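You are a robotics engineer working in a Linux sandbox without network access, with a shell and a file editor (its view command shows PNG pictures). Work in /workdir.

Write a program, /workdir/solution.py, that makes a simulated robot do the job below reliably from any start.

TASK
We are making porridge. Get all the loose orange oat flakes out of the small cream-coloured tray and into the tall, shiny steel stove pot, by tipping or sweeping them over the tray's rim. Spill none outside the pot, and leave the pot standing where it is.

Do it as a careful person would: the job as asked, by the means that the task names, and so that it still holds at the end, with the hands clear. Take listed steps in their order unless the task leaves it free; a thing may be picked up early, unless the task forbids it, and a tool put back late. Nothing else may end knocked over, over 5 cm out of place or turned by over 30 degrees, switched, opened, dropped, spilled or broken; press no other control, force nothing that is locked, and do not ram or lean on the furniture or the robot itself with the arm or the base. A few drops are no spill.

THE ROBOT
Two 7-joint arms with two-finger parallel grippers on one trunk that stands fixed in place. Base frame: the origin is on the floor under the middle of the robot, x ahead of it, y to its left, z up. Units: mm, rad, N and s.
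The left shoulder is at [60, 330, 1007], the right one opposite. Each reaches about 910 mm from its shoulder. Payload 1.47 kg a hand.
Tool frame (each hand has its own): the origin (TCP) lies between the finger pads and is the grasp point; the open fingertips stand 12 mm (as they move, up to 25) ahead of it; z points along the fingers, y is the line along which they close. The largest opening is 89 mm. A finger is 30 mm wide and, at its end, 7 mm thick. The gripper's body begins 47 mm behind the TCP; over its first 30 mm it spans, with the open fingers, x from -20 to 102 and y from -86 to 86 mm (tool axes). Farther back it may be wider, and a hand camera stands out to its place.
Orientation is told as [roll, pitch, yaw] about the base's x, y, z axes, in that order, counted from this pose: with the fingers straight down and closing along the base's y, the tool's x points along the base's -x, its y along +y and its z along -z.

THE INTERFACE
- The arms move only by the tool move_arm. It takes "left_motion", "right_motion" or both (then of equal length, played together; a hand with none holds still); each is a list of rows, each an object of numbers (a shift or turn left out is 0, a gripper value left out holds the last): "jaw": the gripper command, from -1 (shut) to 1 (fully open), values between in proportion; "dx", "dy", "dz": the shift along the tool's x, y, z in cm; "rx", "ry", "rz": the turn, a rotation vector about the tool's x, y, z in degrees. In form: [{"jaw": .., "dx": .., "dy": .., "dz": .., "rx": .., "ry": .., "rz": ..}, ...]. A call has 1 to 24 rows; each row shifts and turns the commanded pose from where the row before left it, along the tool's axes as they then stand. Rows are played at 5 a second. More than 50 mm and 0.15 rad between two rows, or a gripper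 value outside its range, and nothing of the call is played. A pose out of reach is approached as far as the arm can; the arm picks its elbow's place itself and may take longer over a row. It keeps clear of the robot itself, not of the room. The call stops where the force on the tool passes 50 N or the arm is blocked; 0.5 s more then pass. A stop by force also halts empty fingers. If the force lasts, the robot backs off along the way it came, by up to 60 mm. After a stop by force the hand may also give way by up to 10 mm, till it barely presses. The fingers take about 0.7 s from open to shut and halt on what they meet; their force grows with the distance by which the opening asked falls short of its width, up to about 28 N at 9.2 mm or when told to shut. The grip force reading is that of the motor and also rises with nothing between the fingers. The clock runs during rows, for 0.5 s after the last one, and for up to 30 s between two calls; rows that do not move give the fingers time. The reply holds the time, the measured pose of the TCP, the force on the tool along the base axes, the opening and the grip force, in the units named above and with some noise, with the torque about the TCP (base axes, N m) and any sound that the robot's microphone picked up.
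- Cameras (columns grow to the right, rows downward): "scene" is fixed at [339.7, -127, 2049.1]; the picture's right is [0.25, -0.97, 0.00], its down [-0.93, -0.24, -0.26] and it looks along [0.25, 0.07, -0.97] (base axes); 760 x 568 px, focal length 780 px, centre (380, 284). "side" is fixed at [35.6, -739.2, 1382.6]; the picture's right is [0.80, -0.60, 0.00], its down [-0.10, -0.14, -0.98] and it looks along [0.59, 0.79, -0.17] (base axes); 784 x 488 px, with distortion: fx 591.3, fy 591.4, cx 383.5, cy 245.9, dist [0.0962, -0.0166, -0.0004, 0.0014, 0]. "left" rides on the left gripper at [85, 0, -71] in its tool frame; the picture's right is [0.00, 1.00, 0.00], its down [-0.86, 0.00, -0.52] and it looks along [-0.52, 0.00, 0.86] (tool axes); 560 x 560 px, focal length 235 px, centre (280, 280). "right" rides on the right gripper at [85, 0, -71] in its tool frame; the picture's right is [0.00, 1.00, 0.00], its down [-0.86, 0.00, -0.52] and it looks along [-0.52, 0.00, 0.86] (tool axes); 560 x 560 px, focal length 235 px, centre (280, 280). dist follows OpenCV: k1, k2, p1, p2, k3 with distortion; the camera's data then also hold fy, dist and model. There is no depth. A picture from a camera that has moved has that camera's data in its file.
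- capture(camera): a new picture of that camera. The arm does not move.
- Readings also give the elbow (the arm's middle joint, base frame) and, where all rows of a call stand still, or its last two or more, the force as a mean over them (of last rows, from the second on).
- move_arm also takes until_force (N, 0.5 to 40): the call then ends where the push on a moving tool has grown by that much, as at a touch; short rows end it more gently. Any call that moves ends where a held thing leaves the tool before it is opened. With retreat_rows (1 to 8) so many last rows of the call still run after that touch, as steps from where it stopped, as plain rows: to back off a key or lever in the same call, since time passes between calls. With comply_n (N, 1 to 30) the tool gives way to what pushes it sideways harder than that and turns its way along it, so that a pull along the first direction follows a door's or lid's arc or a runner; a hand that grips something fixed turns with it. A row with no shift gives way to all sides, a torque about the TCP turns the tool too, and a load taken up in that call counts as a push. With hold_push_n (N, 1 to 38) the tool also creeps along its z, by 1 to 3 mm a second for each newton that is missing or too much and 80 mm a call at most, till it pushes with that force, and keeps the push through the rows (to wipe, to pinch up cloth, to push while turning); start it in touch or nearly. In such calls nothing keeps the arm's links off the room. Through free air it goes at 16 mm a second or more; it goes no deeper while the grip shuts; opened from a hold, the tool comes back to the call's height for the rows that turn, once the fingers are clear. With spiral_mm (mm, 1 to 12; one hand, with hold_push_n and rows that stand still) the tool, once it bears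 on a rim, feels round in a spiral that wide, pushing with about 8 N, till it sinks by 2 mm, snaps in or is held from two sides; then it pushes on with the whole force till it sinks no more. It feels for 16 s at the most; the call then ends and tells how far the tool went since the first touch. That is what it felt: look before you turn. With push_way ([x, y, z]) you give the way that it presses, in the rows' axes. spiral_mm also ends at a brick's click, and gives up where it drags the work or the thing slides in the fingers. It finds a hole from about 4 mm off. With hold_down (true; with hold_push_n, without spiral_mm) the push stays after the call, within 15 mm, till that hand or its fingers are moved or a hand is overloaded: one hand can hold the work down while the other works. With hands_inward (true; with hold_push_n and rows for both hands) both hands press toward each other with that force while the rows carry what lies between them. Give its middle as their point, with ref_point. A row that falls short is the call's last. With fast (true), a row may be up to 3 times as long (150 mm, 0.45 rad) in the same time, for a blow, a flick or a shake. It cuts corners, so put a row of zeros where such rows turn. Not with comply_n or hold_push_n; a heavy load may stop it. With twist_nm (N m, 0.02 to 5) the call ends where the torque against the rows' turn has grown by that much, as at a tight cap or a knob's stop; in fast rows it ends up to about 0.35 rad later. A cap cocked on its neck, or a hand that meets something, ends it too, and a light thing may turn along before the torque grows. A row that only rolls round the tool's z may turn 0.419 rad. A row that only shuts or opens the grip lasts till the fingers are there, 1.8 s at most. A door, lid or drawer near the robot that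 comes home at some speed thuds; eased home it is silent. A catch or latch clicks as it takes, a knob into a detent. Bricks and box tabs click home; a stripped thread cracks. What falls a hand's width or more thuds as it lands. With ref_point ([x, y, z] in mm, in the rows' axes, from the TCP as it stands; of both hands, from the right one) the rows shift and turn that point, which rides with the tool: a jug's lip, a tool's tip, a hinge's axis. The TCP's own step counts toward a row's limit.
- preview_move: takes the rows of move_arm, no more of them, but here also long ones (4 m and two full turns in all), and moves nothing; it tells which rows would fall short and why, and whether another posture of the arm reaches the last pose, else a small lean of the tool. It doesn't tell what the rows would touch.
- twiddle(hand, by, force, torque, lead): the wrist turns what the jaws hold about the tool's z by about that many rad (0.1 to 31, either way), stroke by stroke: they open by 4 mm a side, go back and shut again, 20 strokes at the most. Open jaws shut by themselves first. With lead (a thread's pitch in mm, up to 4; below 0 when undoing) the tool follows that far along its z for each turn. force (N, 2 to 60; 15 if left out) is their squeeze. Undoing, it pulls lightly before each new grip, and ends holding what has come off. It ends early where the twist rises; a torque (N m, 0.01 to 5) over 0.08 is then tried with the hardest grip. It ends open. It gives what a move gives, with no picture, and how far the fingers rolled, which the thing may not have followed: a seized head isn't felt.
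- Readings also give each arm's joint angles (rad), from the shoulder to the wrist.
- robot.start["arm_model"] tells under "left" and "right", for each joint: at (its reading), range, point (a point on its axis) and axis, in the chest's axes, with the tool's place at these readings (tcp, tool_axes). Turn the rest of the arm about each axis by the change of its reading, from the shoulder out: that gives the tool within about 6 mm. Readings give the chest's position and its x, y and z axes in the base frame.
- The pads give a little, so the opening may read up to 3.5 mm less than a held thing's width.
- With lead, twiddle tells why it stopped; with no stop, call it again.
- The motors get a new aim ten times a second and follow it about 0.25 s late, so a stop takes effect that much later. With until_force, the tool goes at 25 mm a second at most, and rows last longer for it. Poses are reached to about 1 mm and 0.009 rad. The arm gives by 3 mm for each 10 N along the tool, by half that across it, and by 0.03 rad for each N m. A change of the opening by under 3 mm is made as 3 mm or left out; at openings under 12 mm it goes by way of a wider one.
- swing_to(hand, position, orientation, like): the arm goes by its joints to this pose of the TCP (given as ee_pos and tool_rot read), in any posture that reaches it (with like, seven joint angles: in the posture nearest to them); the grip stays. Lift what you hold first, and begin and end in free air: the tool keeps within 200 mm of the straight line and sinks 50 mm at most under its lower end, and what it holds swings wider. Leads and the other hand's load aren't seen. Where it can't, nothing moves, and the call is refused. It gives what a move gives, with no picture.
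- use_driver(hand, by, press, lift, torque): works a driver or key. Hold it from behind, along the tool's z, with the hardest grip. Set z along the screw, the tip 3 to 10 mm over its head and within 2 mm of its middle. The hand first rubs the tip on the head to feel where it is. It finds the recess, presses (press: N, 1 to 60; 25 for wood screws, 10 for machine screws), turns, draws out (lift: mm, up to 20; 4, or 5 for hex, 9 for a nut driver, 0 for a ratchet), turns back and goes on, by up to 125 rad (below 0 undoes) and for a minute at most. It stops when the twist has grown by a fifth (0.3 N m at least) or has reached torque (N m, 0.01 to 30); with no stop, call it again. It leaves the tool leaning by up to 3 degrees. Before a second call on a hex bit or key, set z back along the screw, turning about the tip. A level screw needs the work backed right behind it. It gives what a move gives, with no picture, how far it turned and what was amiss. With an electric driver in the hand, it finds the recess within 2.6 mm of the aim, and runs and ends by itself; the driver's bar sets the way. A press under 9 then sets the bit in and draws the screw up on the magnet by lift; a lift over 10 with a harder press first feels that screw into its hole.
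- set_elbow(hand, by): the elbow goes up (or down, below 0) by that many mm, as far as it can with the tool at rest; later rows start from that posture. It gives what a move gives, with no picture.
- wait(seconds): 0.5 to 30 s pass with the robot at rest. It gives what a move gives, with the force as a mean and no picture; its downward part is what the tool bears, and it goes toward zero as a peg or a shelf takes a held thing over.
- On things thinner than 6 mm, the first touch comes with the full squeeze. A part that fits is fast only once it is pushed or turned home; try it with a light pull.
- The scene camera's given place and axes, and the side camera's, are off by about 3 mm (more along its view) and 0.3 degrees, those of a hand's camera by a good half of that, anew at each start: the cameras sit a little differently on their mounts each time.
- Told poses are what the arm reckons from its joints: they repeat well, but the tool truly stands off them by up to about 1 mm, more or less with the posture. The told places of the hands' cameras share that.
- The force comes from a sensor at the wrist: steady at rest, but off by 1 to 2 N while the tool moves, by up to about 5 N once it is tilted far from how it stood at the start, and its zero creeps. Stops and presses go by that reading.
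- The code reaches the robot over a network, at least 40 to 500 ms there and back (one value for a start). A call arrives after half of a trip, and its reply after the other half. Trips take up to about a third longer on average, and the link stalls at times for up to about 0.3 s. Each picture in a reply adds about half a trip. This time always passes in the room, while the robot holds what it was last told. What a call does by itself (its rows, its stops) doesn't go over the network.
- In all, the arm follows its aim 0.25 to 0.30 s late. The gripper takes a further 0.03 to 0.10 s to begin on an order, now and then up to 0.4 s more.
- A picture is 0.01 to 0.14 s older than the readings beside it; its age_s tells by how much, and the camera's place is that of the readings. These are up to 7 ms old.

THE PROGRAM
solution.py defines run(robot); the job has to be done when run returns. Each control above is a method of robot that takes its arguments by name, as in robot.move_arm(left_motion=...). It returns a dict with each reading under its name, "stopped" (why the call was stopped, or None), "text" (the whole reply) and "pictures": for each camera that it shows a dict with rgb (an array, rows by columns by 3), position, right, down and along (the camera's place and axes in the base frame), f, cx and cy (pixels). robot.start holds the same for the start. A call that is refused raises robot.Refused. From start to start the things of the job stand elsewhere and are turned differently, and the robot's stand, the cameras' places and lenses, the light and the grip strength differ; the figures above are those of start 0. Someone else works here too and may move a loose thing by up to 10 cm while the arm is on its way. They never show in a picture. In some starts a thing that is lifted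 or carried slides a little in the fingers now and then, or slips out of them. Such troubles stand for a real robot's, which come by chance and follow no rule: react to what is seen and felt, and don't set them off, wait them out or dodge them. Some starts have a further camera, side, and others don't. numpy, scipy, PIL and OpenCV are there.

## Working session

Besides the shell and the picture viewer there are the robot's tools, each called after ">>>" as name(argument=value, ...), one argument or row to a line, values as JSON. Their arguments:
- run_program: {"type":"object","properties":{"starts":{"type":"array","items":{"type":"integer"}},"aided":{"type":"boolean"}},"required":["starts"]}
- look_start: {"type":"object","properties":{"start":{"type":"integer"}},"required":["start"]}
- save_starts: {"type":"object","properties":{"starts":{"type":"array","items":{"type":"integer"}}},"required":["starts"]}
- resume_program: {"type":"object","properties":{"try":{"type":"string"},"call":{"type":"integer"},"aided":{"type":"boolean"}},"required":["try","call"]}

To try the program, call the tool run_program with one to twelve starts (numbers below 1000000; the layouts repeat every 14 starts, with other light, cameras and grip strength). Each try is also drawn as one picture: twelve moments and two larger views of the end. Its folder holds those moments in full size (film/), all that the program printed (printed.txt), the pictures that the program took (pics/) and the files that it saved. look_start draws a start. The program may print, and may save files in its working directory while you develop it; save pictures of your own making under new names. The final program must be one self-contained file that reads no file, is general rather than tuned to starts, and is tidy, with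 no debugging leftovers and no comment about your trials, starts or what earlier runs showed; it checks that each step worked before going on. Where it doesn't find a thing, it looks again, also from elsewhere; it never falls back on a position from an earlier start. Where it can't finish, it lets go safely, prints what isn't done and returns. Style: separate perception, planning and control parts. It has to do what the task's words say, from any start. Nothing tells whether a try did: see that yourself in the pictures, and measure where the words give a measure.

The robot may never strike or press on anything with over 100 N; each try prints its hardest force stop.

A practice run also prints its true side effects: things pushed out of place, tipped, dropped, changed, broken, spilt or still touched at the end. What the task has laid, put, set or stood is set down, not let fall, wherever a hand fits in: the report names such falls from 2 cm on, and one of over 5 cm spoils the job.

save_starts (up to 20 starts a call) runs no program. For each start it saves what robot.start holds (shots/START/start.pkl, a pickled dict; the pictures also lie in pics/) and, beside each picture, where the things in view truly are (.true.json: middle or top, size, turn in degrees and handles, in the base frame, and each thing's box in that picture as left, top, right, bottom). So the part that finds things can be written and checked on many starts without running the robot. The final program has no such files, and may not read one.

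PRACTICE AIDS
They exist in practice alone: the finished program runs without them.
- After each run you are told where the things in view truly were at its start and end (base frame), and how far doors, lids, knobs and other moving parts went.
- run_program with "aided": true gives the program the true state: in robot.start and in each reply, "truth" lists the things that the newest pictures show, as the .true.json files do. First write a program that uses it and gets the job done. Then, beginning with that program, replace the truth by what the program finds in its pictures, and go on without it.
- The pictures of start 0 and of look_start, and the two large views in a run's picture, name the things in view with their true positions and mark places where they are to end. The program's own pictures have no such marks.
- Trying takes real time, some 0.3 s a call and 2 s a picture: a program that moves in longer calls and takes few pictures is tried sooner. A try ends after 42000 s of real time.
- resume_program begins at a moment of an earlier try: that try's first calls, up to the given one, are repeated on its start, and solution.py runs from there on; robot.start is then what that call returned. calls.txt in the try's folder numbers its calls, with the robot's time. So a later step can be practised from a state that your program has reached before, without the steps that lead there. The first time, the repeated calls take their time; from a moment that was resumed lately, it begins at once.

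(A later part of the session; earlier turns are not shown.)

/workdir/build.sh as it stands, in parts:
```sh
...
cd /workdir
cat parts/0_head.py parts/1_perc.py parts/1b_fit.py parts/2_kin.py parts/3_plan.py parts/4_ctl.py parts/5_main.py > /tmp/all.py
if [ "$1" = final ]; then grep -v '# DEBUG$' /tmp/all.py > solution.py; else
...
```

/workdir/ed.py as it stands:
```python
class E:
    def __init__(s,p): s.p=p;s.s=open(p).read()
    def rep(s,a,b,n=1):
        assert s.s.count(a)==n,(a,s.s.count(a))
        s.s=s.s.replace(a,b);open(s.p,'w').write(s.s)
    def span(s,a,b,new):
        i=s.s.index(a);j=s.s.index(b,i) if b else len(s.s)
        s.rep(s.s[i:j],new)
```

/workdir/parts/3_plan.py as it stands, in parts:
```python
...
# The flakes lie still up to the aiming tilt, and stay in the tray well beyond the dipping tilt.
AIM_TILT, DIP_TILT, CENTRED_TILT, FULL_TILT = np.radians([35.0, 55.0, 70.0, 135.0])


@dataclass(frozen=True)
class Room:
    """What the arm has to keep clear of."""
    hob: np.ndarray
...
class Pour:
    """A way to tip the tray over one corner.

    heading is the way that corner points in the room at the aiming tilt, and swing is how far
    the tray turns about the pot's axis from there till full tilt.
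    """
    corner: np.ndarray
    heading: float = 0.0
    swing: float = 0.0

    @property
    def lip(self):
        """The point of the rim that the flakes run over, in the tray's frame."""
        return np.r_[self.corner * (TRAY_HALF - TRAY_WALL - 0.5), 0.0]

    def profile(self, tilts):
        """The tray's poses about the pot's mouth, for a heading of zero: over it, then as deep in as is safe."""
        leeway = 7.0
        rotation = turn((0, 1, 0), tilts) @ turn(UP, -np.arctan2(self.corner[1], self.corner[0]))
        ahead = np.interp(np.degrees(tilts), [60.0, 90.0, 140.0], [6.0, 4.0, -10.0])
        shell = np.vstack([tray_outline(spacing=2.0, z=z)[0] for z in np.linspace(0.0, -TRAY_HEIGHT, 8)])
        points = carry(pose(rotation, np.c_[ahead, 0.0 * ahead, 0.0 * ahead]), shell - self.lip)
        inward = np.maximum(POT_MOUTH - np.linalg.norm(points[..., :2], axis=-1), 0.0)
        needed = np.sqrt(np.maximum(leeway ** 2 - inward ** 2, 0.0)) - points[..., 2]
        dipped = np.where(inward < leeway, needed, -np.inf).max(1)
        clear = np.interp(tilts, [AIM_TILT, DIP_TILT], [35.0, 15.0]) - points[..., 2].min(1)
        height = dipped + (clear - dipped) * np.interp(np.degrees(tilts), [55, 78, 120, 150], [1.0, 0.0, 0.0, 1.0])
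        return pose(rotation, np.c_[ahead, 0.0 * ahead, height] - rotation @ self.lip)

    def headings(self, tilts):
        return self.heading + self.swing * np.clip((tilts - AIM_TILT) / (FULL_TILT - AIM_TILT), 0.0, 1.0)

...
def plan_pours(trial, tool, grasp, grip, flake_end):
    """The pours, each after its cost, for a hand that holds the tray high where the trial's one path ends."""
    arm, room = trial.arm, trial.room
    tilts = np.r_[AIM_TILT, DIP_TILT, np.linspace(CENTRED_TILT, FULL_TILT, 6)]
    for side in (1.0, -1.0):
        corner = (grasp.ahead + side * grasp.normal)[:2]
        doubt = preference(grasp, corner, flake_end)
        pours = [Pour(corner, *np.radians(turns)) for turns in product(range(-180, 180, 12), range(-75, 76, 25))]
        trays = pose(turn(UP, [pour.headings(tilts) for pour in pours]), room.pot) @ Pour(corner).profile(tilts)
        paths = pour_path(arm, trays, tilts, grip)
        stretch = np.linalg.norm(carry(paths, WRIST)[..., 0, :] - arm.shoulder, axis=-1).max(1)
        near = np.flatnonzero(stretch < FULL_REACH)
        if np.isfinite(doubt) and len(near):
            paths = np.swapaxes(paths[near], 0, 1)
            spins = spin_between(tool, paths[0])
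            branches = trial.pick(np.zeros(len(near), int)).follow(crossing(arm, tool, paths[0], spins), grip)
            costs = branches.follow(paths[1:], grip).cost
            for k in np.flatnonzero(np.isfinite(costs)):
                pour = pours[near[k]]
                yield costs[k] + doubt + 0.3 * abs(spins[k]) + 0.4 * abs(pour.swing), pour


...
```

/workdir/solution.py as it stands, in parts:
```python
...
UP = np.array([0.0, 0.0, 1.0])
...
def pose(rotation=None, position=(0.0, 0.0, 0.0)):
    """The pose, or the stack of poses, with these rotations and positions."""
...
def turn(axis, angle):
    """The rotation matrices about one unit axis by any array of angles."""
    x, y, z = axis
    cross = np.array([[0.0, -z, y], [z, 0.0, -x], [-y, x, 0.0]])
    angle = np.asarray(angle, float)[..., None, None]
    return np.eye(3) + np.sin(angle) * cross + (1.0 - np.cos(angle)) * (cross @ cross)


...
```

```bash
cd /workdir && cp solution.py /tmp/solution_4c24.py && cat t6.py && python3 t6.py $(seq 0 13) > /tmp/before.txt 2>&1; python3 - <<'EOF'
from ed import E
e=E('parts/3_plan.py')
e.rep('''AIM_TILT, DIP_TILT, CENTRED_TILT, FULL_TILT = np.radians([35.0, 55.0, 70.0, 135.0])
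''','''AIM_TILT, DIP_TILT, CENTRED_TILT, FULL_TILT = np.radians([35.0, 55.0, 70.0, 135.0])

# Angles between the tray's length and its downhill line. Evenly, both walls lead to the corner.
# Lengthwise, flakes from the far end run down to the near one and do not line the long wall.
EVENLY, LENGTHWISE = np.radians([45.0, 27.0])
''')
e.rep('''    heading is the way that corner points in the room at the aiming tilt, and swing is how far
    the tray turns about the pot's axis from there till full tilt.
    """
    corner: np.ndarray
''','''    slant is the angle of the downhill line while the flakes gather, heading is the way that line points
    in the room at the aiming tilt, and swing is how far it turns about the pot's axis till full tilt.
    """
    corner: np.ndarray
    slant: float
''')
e.rep('''        rotation = turn((0, 1, 0), tilts) @ turn(UP, -np.arctan2(self.corner[1], self.corner[0]))
''','''        slants = np.interp(np.degrees(tilts), [68.0, 88.0], [self.slant, EVENLY])
        downhill = np.arctan2(self.corner[1] * np.sin(slants), self.corner[0] * np.cos(slants))
        rotation = turn((0, 1, 0), tilts) @ turn(UP, -downhill)
''')
e.rep('''        pours = [Pour(corner, *np.radians(turns)) for turns in product(range(-180, 180, 12), range(-75, 76, 25))]
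        trays = pose(turn(UP, [pour.headings(tilts) for pour in pours]), room.pot) @ Pour(corner).profile(tilts)
''','''        slant = EVENLY if corner[0] == flake_end else LENGTHWISE
        pours = [Pour(corner, slant, *np.radians(turns)) for turns in product(range(-180, 180, 12), range(-75, 76, 25))]
        trays = pose(turn(UP, [pour.headings(tilts) for pour in pours]), room.pot) @ pours[0].profile(tilts)
''')
e.rep('''    heading: float = 0.0
    swing: float = 0.0
''','''    heading: float
    swing: float
''')
EOF
python3 t6.py $(seq 0 13) > /tmp/after.txt 2>&1; cut -c1-210 /tmp/before.txt; echo; cut -c1-210 /tmp/after.txt
```

```text
from dev import *
np.set_printoptions(suppress=True,precision=2,linewidth=200)
def planner(d,room,fe=-1): return Planner({h:Arm(d,h) for h in HANDS},{h:np.array(d[h+'_joint angles']) for h in HANDS},room,fe,[])
def show(p):
    if p is None: return ('None',)
    a=(p.hand,p.grasp.normal[:2],p.grasp.ahead[:2]+0,round(np.degrees(p.grasp.lean)),'roll',round(np.degrees(p.roll)),'cost',round(p.cost,2))
    if p.pour: return a+('corner',p.pour.corner,'adj' if p.pour.corner@p.grasp.normal[:2]>0 else 'opp',np.degrees([p.pour.heading,p.pour.swing]).round())
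    return a+('goal',p.goal[:2,3],round(np.degrees(heading_of(p.goal))))
if __name__=='__main__':
  for s in range(14):
    d=load(s);tray,pot=true_things(s)
    room=Room(np.r_[OFF[s],904.],pot);P=planner(d,room)
    t0=time.time();p=P.next_step(tray)
    print(s,round(time.time()-t0,1),*show(p))
    if p and p.goal is not None: print('      then',*show(P.pouring(p.goal)));print('      direct',*show(P.pouring(tray)))
  pr=Pour(np.array([1,1.]));tl=np.radians(np.arange(35,156,10))
  print(np.c_[np.degrees(tl),carry(pr.profile(tl),[pr.lip])[:,0]].round(1))
0 2.3 right [0. 1.] [1. 0.] 40 roll -100 cost 2.09 corner [ 1. -1.] opp [-96.   0.]
1 3.0 right [ 0. -1.] [-1.  0.] 55 roll -183 cost 0.54 corner [-1.  1.] opp [-84.   0.]
2 1.5 right [ 0. -1.] [1. 0.] 40 roll -195 cost 2.11 corner [1. 1.] opp [132.   0.]
3 2.6 right [ 0. -1.] [1. 0.] 55 roll -172 cost 1.86 corner [1. 1.] opp [108.   0.]
4 13.8 left [1. 0.] [0. 1.] 25 roll 219 cost 3.89 goal [668. 230.] -137
      then right [0. 1.] [-1.  0.] 55 roll -137 cost 0.56 corner [-1. -1.] opp [120.   0.]
      direct left [ 0. -1.] [1. 0.] 55 roll 129 cost 5.64 corner [ 1. -1.] adj [-120.    0.]
5 1.6 right [0. 1.] [1. 0.] 48 roll -128 cost 1.99 corner [ 1. -1.] opp [-96.   0.]
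6 19.9 right [ 0. -1.] [-1.  0.] 25 roll -111 cost 3.11 goal [623. 143.] -140
      then right [0. 1.] [-1.  0.] 48 roll -140 cost 0.27 corner [-1. -1.] opp [84.  0.]
      direct right [1. 0.] [0. 1.] 48 roll -201 cost 4.26 corner [-1.  1.] opp [96.  0.]
7 1.5 left [0. 1.] [-1.  0.] 40 roll 87 cost 1.32 corner [-1. -1.] opp [96.  0.]
8 13.7 left [-1.  0.] [0. 1.] 25 roll 205 cost 3.92 goal [620. 237.] -135
      then right [0. 1.] [-1.  0.] 48 roll -135 cost 0.69 corner [-1. -1.] opp [144.   0.]
      direct left [ 0. -1.] [1. 0.] 55 roll 115 cost 5.54 corner [ 1. -1.] adj [-120.    0.]
9 2.3 right [ 0. -1.] [-1.  0.] 40 roll -67 cost 2.57 corner [-1.  1.] opp [-84.   0.]
10 1.3 right [0. 1.] [1. 0.] 55 roll -158 cost 1.77 corner [ 1. -1.] opp [-72.   0.]
11 6.9 left [1. 0.] [ 0. -1.] 48 roll 162 cost 4.89 goal [668. 146.] 38
      then right [0. 1.] [1. 0.] 55 roll -142 cost 1.93 corner [ 1. -1.] opp [-72.   0.]
      direct left [0. 1.] [-1.  0.] 55 roll 72 cost 7.76 corner [-1.  1.] adj [-144.    0.]
12 2.5 right [ 0. -1.] [1. 0.] 48 roll -162 cost 1.68 corner [1. 1.] opp [96.  0.]
13 2.4 right [ 0. -1.] [-1.  0.] 48 roll -108 cost 0.8 corner [-1.  1.] opp [-84.   0.]
[[ 35.    6.    0.   65.5]
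 [ 45.    6.    0.   52. ]
 [ 55.    6.    0.   37.7]
 [ 65.    5.7   0.   18.7]
 [ 75.    5.    0.   -2.6]
 [ 85.    4.3   0.  -15.7]
 [ 95.    2.6   0.  -24.4]
 [105.   -0.2   0.  -31.2]
 [115.   -3.    0.  -28.2]
 [125.   -5.8   0.  -17.3]
 [135.   -8.6   0.   -1.3]
 [145.  -10.    0.   11.6]
 [155.  -10.    0.   16.3]]

0 2.0 right [0. 1.] [1. 0.] 40 roll -100 cost 2.18 corner [ 1. -1.] opp [-96.   0.]
1 2.8 right [ 0. -1.] [-1.  0.] 55 roll -183 cost 0.54 corner [-1.  1.] opp [-84.   0.]
2 7.9 right [-1.  0.] [0. 1.] 40 roll -105 cost 5.54 corner [1. 1.] opp [-108.    0.]
3 12.5 left [ 0. -1.] [1. 0.] 25 roll 188 cost 4.36 goal [620.  90.] -143
      then right [ 0. -1.] [-1.  0.] 55 roll -143 cost 0.68 corner [-1.  1.] opp [-84.   0.]
      direct right [-1.  0.] [0. 1.] 40 roll -82 cost 5.84 corner [1. 1.] opp [-96.   0.]
4 9.1 left [1. 0.] [0. 1.] 25 roll 219 cost 3.89 goal [668. 230.] -137
      then right [0. 1.] [-1.  0.] 55 roll -137 cost 0.56 corner [-1. -1.] opp [120.   0.]
      direct right [-1.  0.] [0. 1.] 55 roll -141 cost 5.48 corner [1. 1.] opp [-96.   0.]
5 9.4 right [0. 1.] [1. 0.] 55 roll -128 cost 5.53 corner [1. 1.] adj [84.  0.]
6 18.0 right [ 0. -1.] [-1.  0.] 25 roll -111 cost 3.11 goal [623. 143.] -140
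      then right [0. 1.] [-1.  0.] 48 roll -140 cost 0.27 corner [-1. -1.] opp [84.  0.]
      direct right [1. 0.] [0. 1.] 48 roll -201 cost 4.26 corner [-1.  1.] opp [96.  0.]
7 1.3 left [0. 1.] [-1.  0.] 40 roll 87 cost 1.32 corner [-1. -1.] opp [96.  0.]
8 11.4 left [-1.  0.] [0. 1.] 25 roll 205 cost 3.92 goal [620. 237.] -135
      then right [0. 1.] [-1.  0.] 48 roll -135 cost 0.69 corner [-1. -1.] opp [144.   0.]
      direct right [-1.  0.] [0. 1.] 55 roll -155 cost 5.4 corner [1. 1.] opp [-96.   0.]
9 1.8 right [ 0. -1.] [-1.  0.] 40 roll -67 cost 2.57 corner [-1.  1.] opp [-84.   0.]
10 4.7 right [0. 1.] [1. 0.] 40 roll -158 cost 5.35 corner [ 1. -1.] opp [-144.   25.]
11 5.1 left [0. 1.] [-1.  0.] 25 roll 72 cost 5.22 goal [668. 186.] -140
      then right [ 0. -1.] [-1.  0.] 55 roll -140 cost 0.78 corner [-1.  1.] opp [-72.   0.]
      direct left [0. 1.] [-1.  0.] 55 roll 72 cost 7.76 corner [-1.  1.] adj [-144.    0.]
12 1.9 right [ 0. -1.] [1. 0.] 40 roll -162 cost 2.31 corner [1. 1.] opp [144.   0.]
13 2.0 right [ 0. -1.] [-1.  0.] 48 roll -108 cost 0.8 corner [-1.  1.] opp [-84.   0.]
Traceback (most recent call last):
  File "/workdir/t6.py", line 16, in <module>
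    pr=Pour(np.array([1,1.]));tl=np.radians(np.arange(35,156,10))
TypeError: Pour.__init__() missing 3 required positional arguments: 'slant', 'heading', and 'swing'
```

```bash
cd /workdir && md5sum solution.py /tmp/solution_4c24.py && ls && wc -l parts/*.py && cat parts/3_plan.py
```

```text
4c242d0a05632f248e58a7adaed73219  solution.py
4c242d0a05632f248e58a7adaed73219  /tmp/solution_4c24.py
build.sh
dev.py
e0.png
e1.png
ed.py
ends.py
exp1.py
geo.py
held.py
inject.py
legs.py
mont.py
parts
parts_v1
parts_v2
pics
runs
sheet0.png
sheet1.png
sheet2.png
shots
solution.py
spill.py
stage.py
start0
t1.py
t10.py
t11.py
t12.py
t13.py
t14.py
t15.py
t16.py
t17.py
t18.py
t19.py
t2.py
t20.py
t21.py
t22.py
t23.py
t24.py
t25.py
t3.py
t4.py
t5.py
t6.py
t7.py
t8.py
t9.py
tools_sheet.py
v.png
v1.png
v2.png
w.png
  116 parts/0_head.py
  184 parts/1_perc.py
  221 parts/1b_fit.py
   51 parts/2_kin.py
  395 parts/3_plan.py
  104 parts/4_ctl.py
  377 parts/5_main.py
 1448 total
# Balls (x, y, z, radius) round the hand, in the tool's frame.
HAND_BALLS = np.array([
    (0, 0, 0, 16), (0, 45, -50, 22), (0, -45, -50, 22), (0, 25, -80, 33), (0, -25, -80, 33),
    (0, 15, -120, 40), (0, -15, -120, 40), (0, 0, -165, 42), (0, 0, -210, 42), (0, 0, -250, 46),
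    (-42, 0, -102, 26), (92, 0, -83, 25), (58, 0, -110, 14),
], float)
TRAY_POINTS = np.vstack([tray_outline(spacing=40.0, z=z)[0][::2] for z in (0.0, -TRAY_HEIGHT)])
WRIST = np.array([(0.0, 0.0, -247.0)])
EASY_REACH = 670.0
FULL_REACH = 720.0

FINGER_TIP = 25.0
FINGER_HALF = 16.0
HOVER = 45.0
SKIM = 12.0
STAGING_COST = 2.5

# The flakes lie still up to the aiming tilt, and stay in the tray well beyond the dipping tilt.
AIM_TILT, DIP_TILT, CENTRED_TILT, FULL_TILT = np.radians([35.0, 55.0, 70.0, 135.0])

# Angles between the tray's length and its downhill line. Evenly, both walls lead to the corner.
# Lengthwise, flakes from the far end run down to the near one and do not line the long wall.
EVENLY, LENGTHWISE = np.radians([45.0, 27.0])


@dataclass(frozen=True)
class Room:
    """What the arm has to keep clear of."""
    hob: np.ndarray
    pot: np.ndarray

    @property
    def carry_height(self):
        """The height of the tray's rim at which it passes well over the pot."""
        return self.pot[2] + TRAY_HEIGHT + 35.0

    def fixture_distance(self, points):
        local = points[..., None, :] - self.hob
        outside = np.maximum(FIXTURES[:, 0] - local, local - FIXTURES[:, 1])
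        inside = np.minimum(outside.max(-1), 0.0)
        return (np.linalg.norm(np.maximum(outside, 0.0), axis=-1) + inside).min(-1)

    def pot_distance(self, points):
        """The distance to the pot, with its handle taken to point any way."""
        out = np.linalg.norm(points[..., :2] - self.pot[:2], axis=-1)[..., None] - (POT_MOUTH + 3.0, POT_HANDLE)
        over = points[..., 2:] - self.pot[2] + (0.0, HANDLE_DROP)
        return (np.hypot(np.maximum(out, 0.0), np.maximum(over, 0.0)) + np.minimum(np.maximum(out, over), 0.0)).min(-1)

    def pot_gap(self, trays):
        return self.pot_distance(carry(trays, TRAY_POINTS)).min(-1)

    def clearance(self, tool, joints):
        """The least gap between the room and the hand or forearm, for each of many postures."""
        share = np.array([0.0, 0.25, 0.5, 0.75, 1.0])[:, None]
        forearm = joints[:, None, 4] * (1.0 - share) + joints[:, None, 3] * share
        centres = np.concatenate([carry(tool, HAND_BALLS[:, :3]), forearm], 1)
        radii = np.r_[HAND_BALLS[:, 3], 70.0, 75.0, 70.0, 65.0, 80.0]
        gaps = [self.fixture_distance(centres), self.pot_distance(centres), centres[..., 2] - WORKTOP_Z]
        return (np.minimum.reduce(gaps) - radii).min(1)


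@dataclass(frozen=True)
class Grasp:
    """A pinch on one wall: its outward normal, the way the fingers point along it, their lean and depth."""
    normal: np.ndarray
    ahead: np.ndarray
    lean: float
    depth: float

    @property
    def site(self):
        """Which wall it takes, and from which end."""
        return (*self.normal, *self.ahead)

    @property
    def tool(self):
        """The tool's pose in the tray's frame."""
        sin, cos = np.sin(self.lean), np.cos(self.lean)
        x, z = cos * self.ahead + sin * UP, sin * self.ahead - cos * UP
        across, along = np.abs(self.normal[:2]) @ TRAY_HALF, np.abs(self.ahead[:2]) @ TRAY_HALF
        from_end = 40.0
        place = (self.normal * (across - TRAY_WALL / 2.0) - self.ahead * (along - from_end)
                 + UP * (FINGER_TIP * cos + FINGER_HALF * sin - self.depth))
        return pose(np.c_[x, np.cross(z, x), z], place)


def finger_depth(grip):
    """How far the fingers reach down the tray's wall, with the tool at grip in the tray's frame."""
    return -carry(grip, box_corners((-FINGER_HALF, FINGER_HALF), (0.0,), (FINGER_TIP,)))[:, 2].min()


@dataclass(frozen=True)
class Pour:
    """A way to tip the tray over one corner.

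    slant is the angle of the downhill line while the flakes gather, heading is the way that line points
    in the room at the aiming tilt, and swing is how far it turns about the pot's axis till full tilt.
    """
    corner: np.ndarray
    slant: float
    heading: float
    swing: float

    @property
    def lip(self):
        """The point of the rim that the flakes run over, in the tray's frame."""
        return np.r_[self.corner * (TRAY_HALF - TRAY_WALL - 0.5), 0.0]

    def profile(self, tilts):
        """The tray's poses about the pot's mouth, for a heading of zero: over it, then as deep in as is safe."""
        leeway = 7.0
        slants = np.interp(np.degrees(tilts), [68.0, 88.0], [self.slant, EVENLY])
        downhill = np.arctan2(self.corner[1] * np.sin(slants), self.corner[0] * np.cos(slants))
        rotation = turn((0, 1, 0), tilts) @ turn(UP, -downhill)
        ahead = np.interp(np.degrees(tilts), [60.0, 90.0, 140.0], [6.0, 4.0, -10.0])
        shell = np.vstack([tray_outline(spacing=2.0, z=z)[0] for z in np.linspace(0.0, -TRAY_HEIGHT, 8)])
        points = carry(pose(rotation, np.c_[ahead, 0.0 * ahead, 0.0 * ahead]), shell - self.lip)
        inward = np.maximum(POT_MOUTH - np.linalg.norm(points[..., :2], axis=-1), 0.0)
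        needed = np.sqrt(np.maximum(leeway ** 2 - inward ** 2, 0.0)) - points[..., 2]
        dipped = np.where(inward < leeway, needed, -np.inf).max(1)
        clear = np.interp(tilts, [AIM_TILT, DIP_TILT], [35.0, 15.0]) - points[..., 2].min(1)
        height = dipped + (clear - dipped) * np.interp(np.degrees(tilts), [55, 78, 120, 150], [1.0, 0.0, 0.0, 1.0])
        return pose(rotation, np.c_[ahead, 0.0 * ahead, height] - rotation @ self.lip)

    def headings(self, tilts):
        return self.heading + self.swing * np.clip((tilts - AIM_TILT) / (FULL_TILT - AIM_TILT), 0.0, 1.0)

    def poses(self, pot, tilts):
        """The tray's poses in the room at these tilts."""
        return pose(turn(UP, self.headings(tilts)), pot) @ self.profile(tilts)


@dataclass(frozen=True)
class Plan:
    """One hand takes the tray, turning by roll about the upright on its way, and pours or moves it to a goal."""
    hand: str
    grasp: Grasp
    roll: float
    cost: float
    pour: Pour = None
    goal: np.ndarray = None


def tool_heading(tool):
    """Where the line along which the fingers close points, seen from above."""
    return np.arctan2(tool[..., 1, 1], tool[..., 0, 1])


def spin_between(start, goal, near=0.0):
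    """The turn about the upright from one pose of the tool to another, the way round that is nearest to near."""
    return near + wrap(tool_heading(goal) - tool_heading(start) - near)


def blend(start, goal, spin, count):
    """Poses after start up to goal, (count, ..., 4, 4), that turn by spin about the upright on the way."""
    start, goal = np.broadcast_arrays(start, goal)
    rest = rotvec(goal[..., :3, :3] @ np.swapaxes(turn(UP, spin) @ start[..., :3, :3], -1, -2))
    return np.array([
        pose(Rotation.from_rotvec(rest * s).as_matrix() @ turn(UP, spin * s) @ start[..., :3, :3],
             start[..., :3, 3] * (1.0 - s) + goal[..., :3, 3] * s)
        for s in np.arange(1, count + 1) / count])


def drawn_in(arm, tools, share=1.0):
    """Poses in free air, drawn level toward the shoulder by this share of what it takes to reach them with ease."""
    wrist = carry(tools, WRIST)[..., 0, :] - arm.shoulder
    allowed = np.sqrt(np.maximum(EASY_REACH ** 2 - wrist[..., 2] ** 2, 200.0 ** 2))
    excess = np.maximum(1.0 - allowed / np.linalg.norm(wrist[..., :2], axis=-1), 0.0) * share
    return shifted(tools, -excess[..., None] * wrist * (1.0, 1.0, 0.0))


def lift_path(arm, room, held):
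    """The tool's way from its hold on the standing tray up to above the pot's height."""
    hover = shifted(held, UP * HOVER)
    raised = drawn_in(arm, shifted(held, UP * (room.carry_height - WORKTOP_Z - TRAY_HEIGHT)))
    return [hover, *blend(hover, raised, 0.0, 3)]


def skim_path(tray, goal):
    """The tray's way from one place on the worktop to another, just above it."""
    return shifted(blend(tray, goal, wrap(heading_of(goal) - heading_of(tray)), 8), UP * SKIM)


def pour_path(arm, trays, tilts, grip):
    """The tool's poses for these poses of the tray, (..., tilts, 4, 4), with the tool at grip in the tray's frame."""
    return drawn_in(arm, trays @ grip, np.interp(tilts, [DIP_TILT, CENTRED_TILT], [1.0, 0.0]))


def crossing(arm, start, goal, spin):
    """The way through free air between two poses."""
    path = blend(start, goal, spin, 10)
    path[:-1] = drawn_in(arm, path[:-1])
    return path


class Trial:
    """Follows many paths of one arm at once and keeps the worst that each has met."""

    def __init__(self, arm, room, postures):
        self.arm, self.room, self.q = arm, room, postures
        self.slack = np.full(len(postures), np.inf)
        self.clearance = np.full(len(postures), np.inf)
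        self.missed = np.zeros(len(postures))

    def follow(self, path, grip=None):
        for target in path:
            target = np.broadcast_to(target, (len(self.q), 4, 4))
            self.q, missed, joints = self.arm.follow(self.q, target, 3)
            self.slack = np.minimum(self.slack, self.arm.slack(self.q))
            self.missed = np.maximum(self.missed, missed)
            if self.room is not None:
                self.clearance = np.minimum(self.clearance, self.room.clearance(target, joints))
            if grip is not None:
                tray = carry(target @ np.linalg.inv(grip), TRAY_POINTS)
                self.clearance = np.minimum(self.clearance, self.room.fixture_distance(tray).min(1))
        return self

    def pick(self, index):
        chosen = Trial(self.arm, self.room, self.q[index])
        chosen.slack, chosen.clearance, chosen.missed = self.slack[index], self.clearance[index], self.missed[index]
        return chosen

    @property
    def cost(self):
        cost = (8.0 * np.maximum(0.45 - self.slack, 0.0) ** 2 / 0.45 ** 2
                + 6.0 * np.maximum(22.0 - self.clearance, 0.0) ** 2 / 22.0 ** 2)
        return np.where((self.missed < 6.0) & (self.clearance > 2.0) & (self.slack > 0.03), cost, np.inf)


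def free_way(arm, posture, goal):
    """The way to a pose high over the worktop, turning whichever way round suits the joints, and its cost."""
    tool = arm.forward(posture[None])[0][0]
    spin = spin_between(tool, goal)
    spins = np.array([spin, spin - np.copysign(2.0 * np.pi, spin)])
    paths = crossing(arm, np.stack([tool, tool]), goal, spins)
    costs = Trial(arm, None, np.tile(posture, (2, 1))).follow(paths).cost + 0.3 * np.abs(spins)
    return paths[:, np.argmin(costs)], costs.min()


def parking_way(arm, posture):
    """The way to a rest beside the trunk, with the hand's camera turned toward the hob as far as the wrist likes."""
    side = np.sign(arm.shoulder[1])
    ways = []
    for away in np.radians([0, 30, -30, 60, -60, 90, -90]):
        goal = pose(turn(UP, away - 0.7 * side) @ FINGERS_DOWN, arm.shoulder + (280.0, 130.0 * side, 300.0))
        path, cost = free_way(arm, posture, goal)
        ways.append((cost + 0.6 * abs(away), path))
    return min(ways, key=lambda way: way[0])[1]


def lookout_way(arm, posture):
    """The way to a place over the hob's front from which the hand's camera looks down on it."""
    side = np.sign(arm.shoulder[1])
    leaning = turn(UP, -0.3 * side) @ turn((0, 1, 0), -0.8) @ turn(UP, np.pi) @ FINGERS_DOWN
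    return free_way(arm, posture, pose(leaning, (600.0, 130.0 * side - 40.0, 1210.0)))[0]


def landing_place(arm, posture, room, wanted, grip):
    """The place nearest to the wanted one where the hand, now high, can set the tray down."""
    offsets = sorted(product(np.arange(-90.0, 91.0, 15.0), repeat=2), key=lambda offset: np.hypot(*offset))
    places = standing_tray(*(wanted[:2, 3] + offsets).T, np.full(len(offsets), heading_of(wanted)))
    way_up = lift_path(arm, room, places @ grip)
    trial = Trial(arm, None, np.tile(posture, (len(places), 1))).follow(free_way(arm, posture, way_up[-1][0])[0])
    trial.room = room
    trial.follow([*way_up[::-1], places @ grip], grip)
    usable = np.isfinite(trial.cost) & (room.pot_gap(places) > -8.0) & (places[:, 0, 3] > room.hob[0] + 15.0)
    return places[np.argmax(usable)]


def grasp_options(flake_end):
    for normal, side, lean in product([(1, 0, 0), (-1, 0, 0), (0, 1, 0), (0, -1, 0)], (1, -1), (25, 40, 48, 55)):
        grasp = Grasp(np.array(normal, float), side * np.cross(UP, normal), np.radians(lean), 24.0)
        yield replace(grasp, depth=21.0) if grasp.tool[0, 3] * flake_end > 0.0 else grasp


def preference(grasp, corner, flake_end):
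    """The cost of what makes a pour less sure, whatever the arm's posture."""
    short_wall = abs(grasp.normal[0]) > 0.5
    beside_grip = corner @ grasp.normal[:2] > 0.0
    far_slide = corner[0] != flake_end
    grip_in_flakes = grasp.tool[0, 3] * flake_end > 0.0
    if short_wall and beside_grip:
        return np.inf
    return 3.5 * short_wall + 0.7 * far_slide + 0.5 * grip_in_flakes + 2.0 * (beside_grip and grip_in_flakes)


def plan_pours(trial, tool, grasp, grip, flake_end):
    """The pours, each after its cost, for a hand that holds the tray high where the trial's one path ends."""
    arm, room = trial.arm, trial.room
    tilts = np.r_[AIM_TILT, DIP_TILT, np.linspace(CENTRED_TILT, FULL_TILT, 6)]
    for side in (1.0, -1.0):
        corner = (grasp.ahead + side * grasp.normal)[:2]
        doubt = preference(grasp, corner, flake_end)
        slant = EVENLY if corner[0] == flake_end else LENGTHWISE
        pours = [Pour(corner, slant, *np.radians(turns)) for turns in product(range(-180, 180, 12), range(-75, 76, 25))]
        trays = pose(turn(UP, [pour.headings(tilts) for pour in pours]), room.pot) @ pours[0].profile(tilts)
        paths = pour_path(arm, trays, tilts, grip)
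        stretch = np.linalg.norm(carry(paths, WRIST)[..., 0, :] - arm.shoulder, axis=-1).max(1)
        near = np.flatnonzero(stretch < FULL_REACH)
        if np.isfinite(doubt) and len(near):
            paths = np.swapaxes(paths[near], 0, 1)
            spins = spin_between(tool, paths[0])
            branches = trial.pick(np.zeros(len(near), int)).follow(crossing(arm, tool, paths[0], spins), grip)
            costs = branches.follow(paths[1:], grip).cost
            for k in np.flatnonzero(np.isfinite(costs)):
                pour = pours[near[k]]
                yield costs[k] + doubt + 0.3 * abs(spins[k]) + 0.4 * abs(pour.swing), pour


def cheapest(plans):
    return min(plans, key=lambda plan: plan.cost, default=None)


class Planner:
    """Finds ways to move and to empty the tray, from the arms' present postures."""

    def __init__(self, arms, postures, room, flake_end, setbacks):
        self.arms, self.postures, self.room = arms, postures, room
        self.flake_end, self.setbacks = flake_end, setbacks

    def reluctance(self, arm, grasp, roll):
        """The cost of a long roll of the wrist, and of a hold with which something has gone wrong."""
        return 0.1 * abs(roll) + 0.8 * self.setbacks.count((arm.hand, grasp.site))

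    def holds(self, arm, tray):
        """The grasps that this arm can take on the standing tray, each with its roll and its trial so far."""
        posture = self.postures[arm.hand]
        tool = arm.forward(posture[None])[0][0]
        grasps = list(grasp_options(self.flake_end)) * 2
        held = tray @ np.array([grasp.tool for grasp in grasps])
        roll = spin_between(tool, held)
        roll[len(roll) // 2:] -= 2.0 * np.pi * np.sign(roll[len(roll) // 2:])
        way_up = lift_path(arm, self.room, held)
        trial = Trial(arm, self.room, np.tile(posture, (len(grasps), 1)))
        trial.follow(crossing(arm, tool, way_up[-1], roll)).follow([*way_up[::-1], held])
        return [(grasps[k], roll[k], trial.pick([k])) for k in np.flatnonzero(np.isfinite(trial.cost))]

    def pouring(self, tray):
        """The best plan to pour from where the tray stands, or None."""
        plans = []
        for arm in self.arms.values() if self.room.pot_gap(tray) > 0.0 else ():
            for grasp, roll, trial in self.holds(arm, tray):
                way_up = lift_path(arm, self.room, tray @ grasp.tool)
                for cost, pour in plan_pours(trial.follow(way_up), way_up[-1], grasp, grasp.tool, self.flake_end):
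                    plans.append(Plan(arm.hand, grasp, roll, cost + self.reluctance(arm, grasp, roll), pour=pour))
        return cheapest(plans)

    def transfers(self, tray, goals):
        """For each of these places that the tray can be moved to, low over the worktop, the best plan to do so."""
        spins = wrap(heading_of(goals) - heading_of(tray))
        trays = skim_path(tray, goals)
        at_ends = np.minimum(self.room.pot_gap(goals), self.room.pot_gap(tray))
        passes = self.room.pot_gap(trays).min(0) > np.minimum(at_ends - 5.0, 10.0)
        plans = [[] for _ in goals]
        for arm in self.arms.values():
            for grasp, roll, trial in self.holds(arm, tray):
                held = goals @ grasp.tool
                branches = trial.pick(np.zeros(len(goals), int)).follow(trays @ grasp.tool, grasp.tool)
                branches.follow([held, *lift_path(arm, self.room, held)])
                costs = branches.cost + 0.3 * np.abs(spins) + self.reluctance(arm, grasp, roll)
                for k in np.flatnonzero(np.isfinite(costs) & passes):
                    plans[k].append(Plan(arm.hand, grasp, roll, costs[k], goal=goals[k]))
        return [cheapest(options) for options in plans if options]

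    def staging(self, tray):
        """The best plan to move the tray to where it is easy to pour from, with both steps' cost, or None."""
        goals = []
        for arm, x, y, flip in product(self.arms.values(), (90.0, 140.0), np.arange(-220.0, 221.0, 40.0), (0.0, np.pi)):
            place = self.room.hob[:2] + (x, y)
            away = place - arm.shoulder[:2]
            goal = standing_tray(*place, np.arctan2(away[1], away[0]) + flip)
            if self.room.pot_gap(goal) > 35.0 and np.linalg.norm(away) < 830.0 and self.reaches_pot(arm):
                goals.append(goal)
        moves = sorted(self.transfers(tray, np.array(goals)), key=lambda plan: plan.cost) if goals else []
        plans = []
        for move in moves[:6]:
            pouring = self.pouring(move.goal)
            if pouring is not None:
                plans.append(replace(move, cost=move.cost + pouring.cost))
        return cheapest(plans)

    def reaches_pot(self, arm):
        """Whether this arm is about as near to the pot as the nearer of the two."""
        distances = {hand: np.linalg.norm(self.room.pot - other.shoulder) for hand, other in self.arms.items()}
        return distances[arm.hand] < min(distances.values()) + 30.0

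    def next_step(self, tray):
        """Pour at once where that is easy enough, else move the tray first; None if neither can be done."""
        plans = [self.pouring(tray)]
        if plans[0] is None or plans[0].cost > STAGING_COST + 1.5:
            staging = self.staging(tray)
            plans.append(staging and replace(staging, cost=staging.cost + STAGING_COST))
        return cheapest(plan for plan in plans if plan is not None)
```

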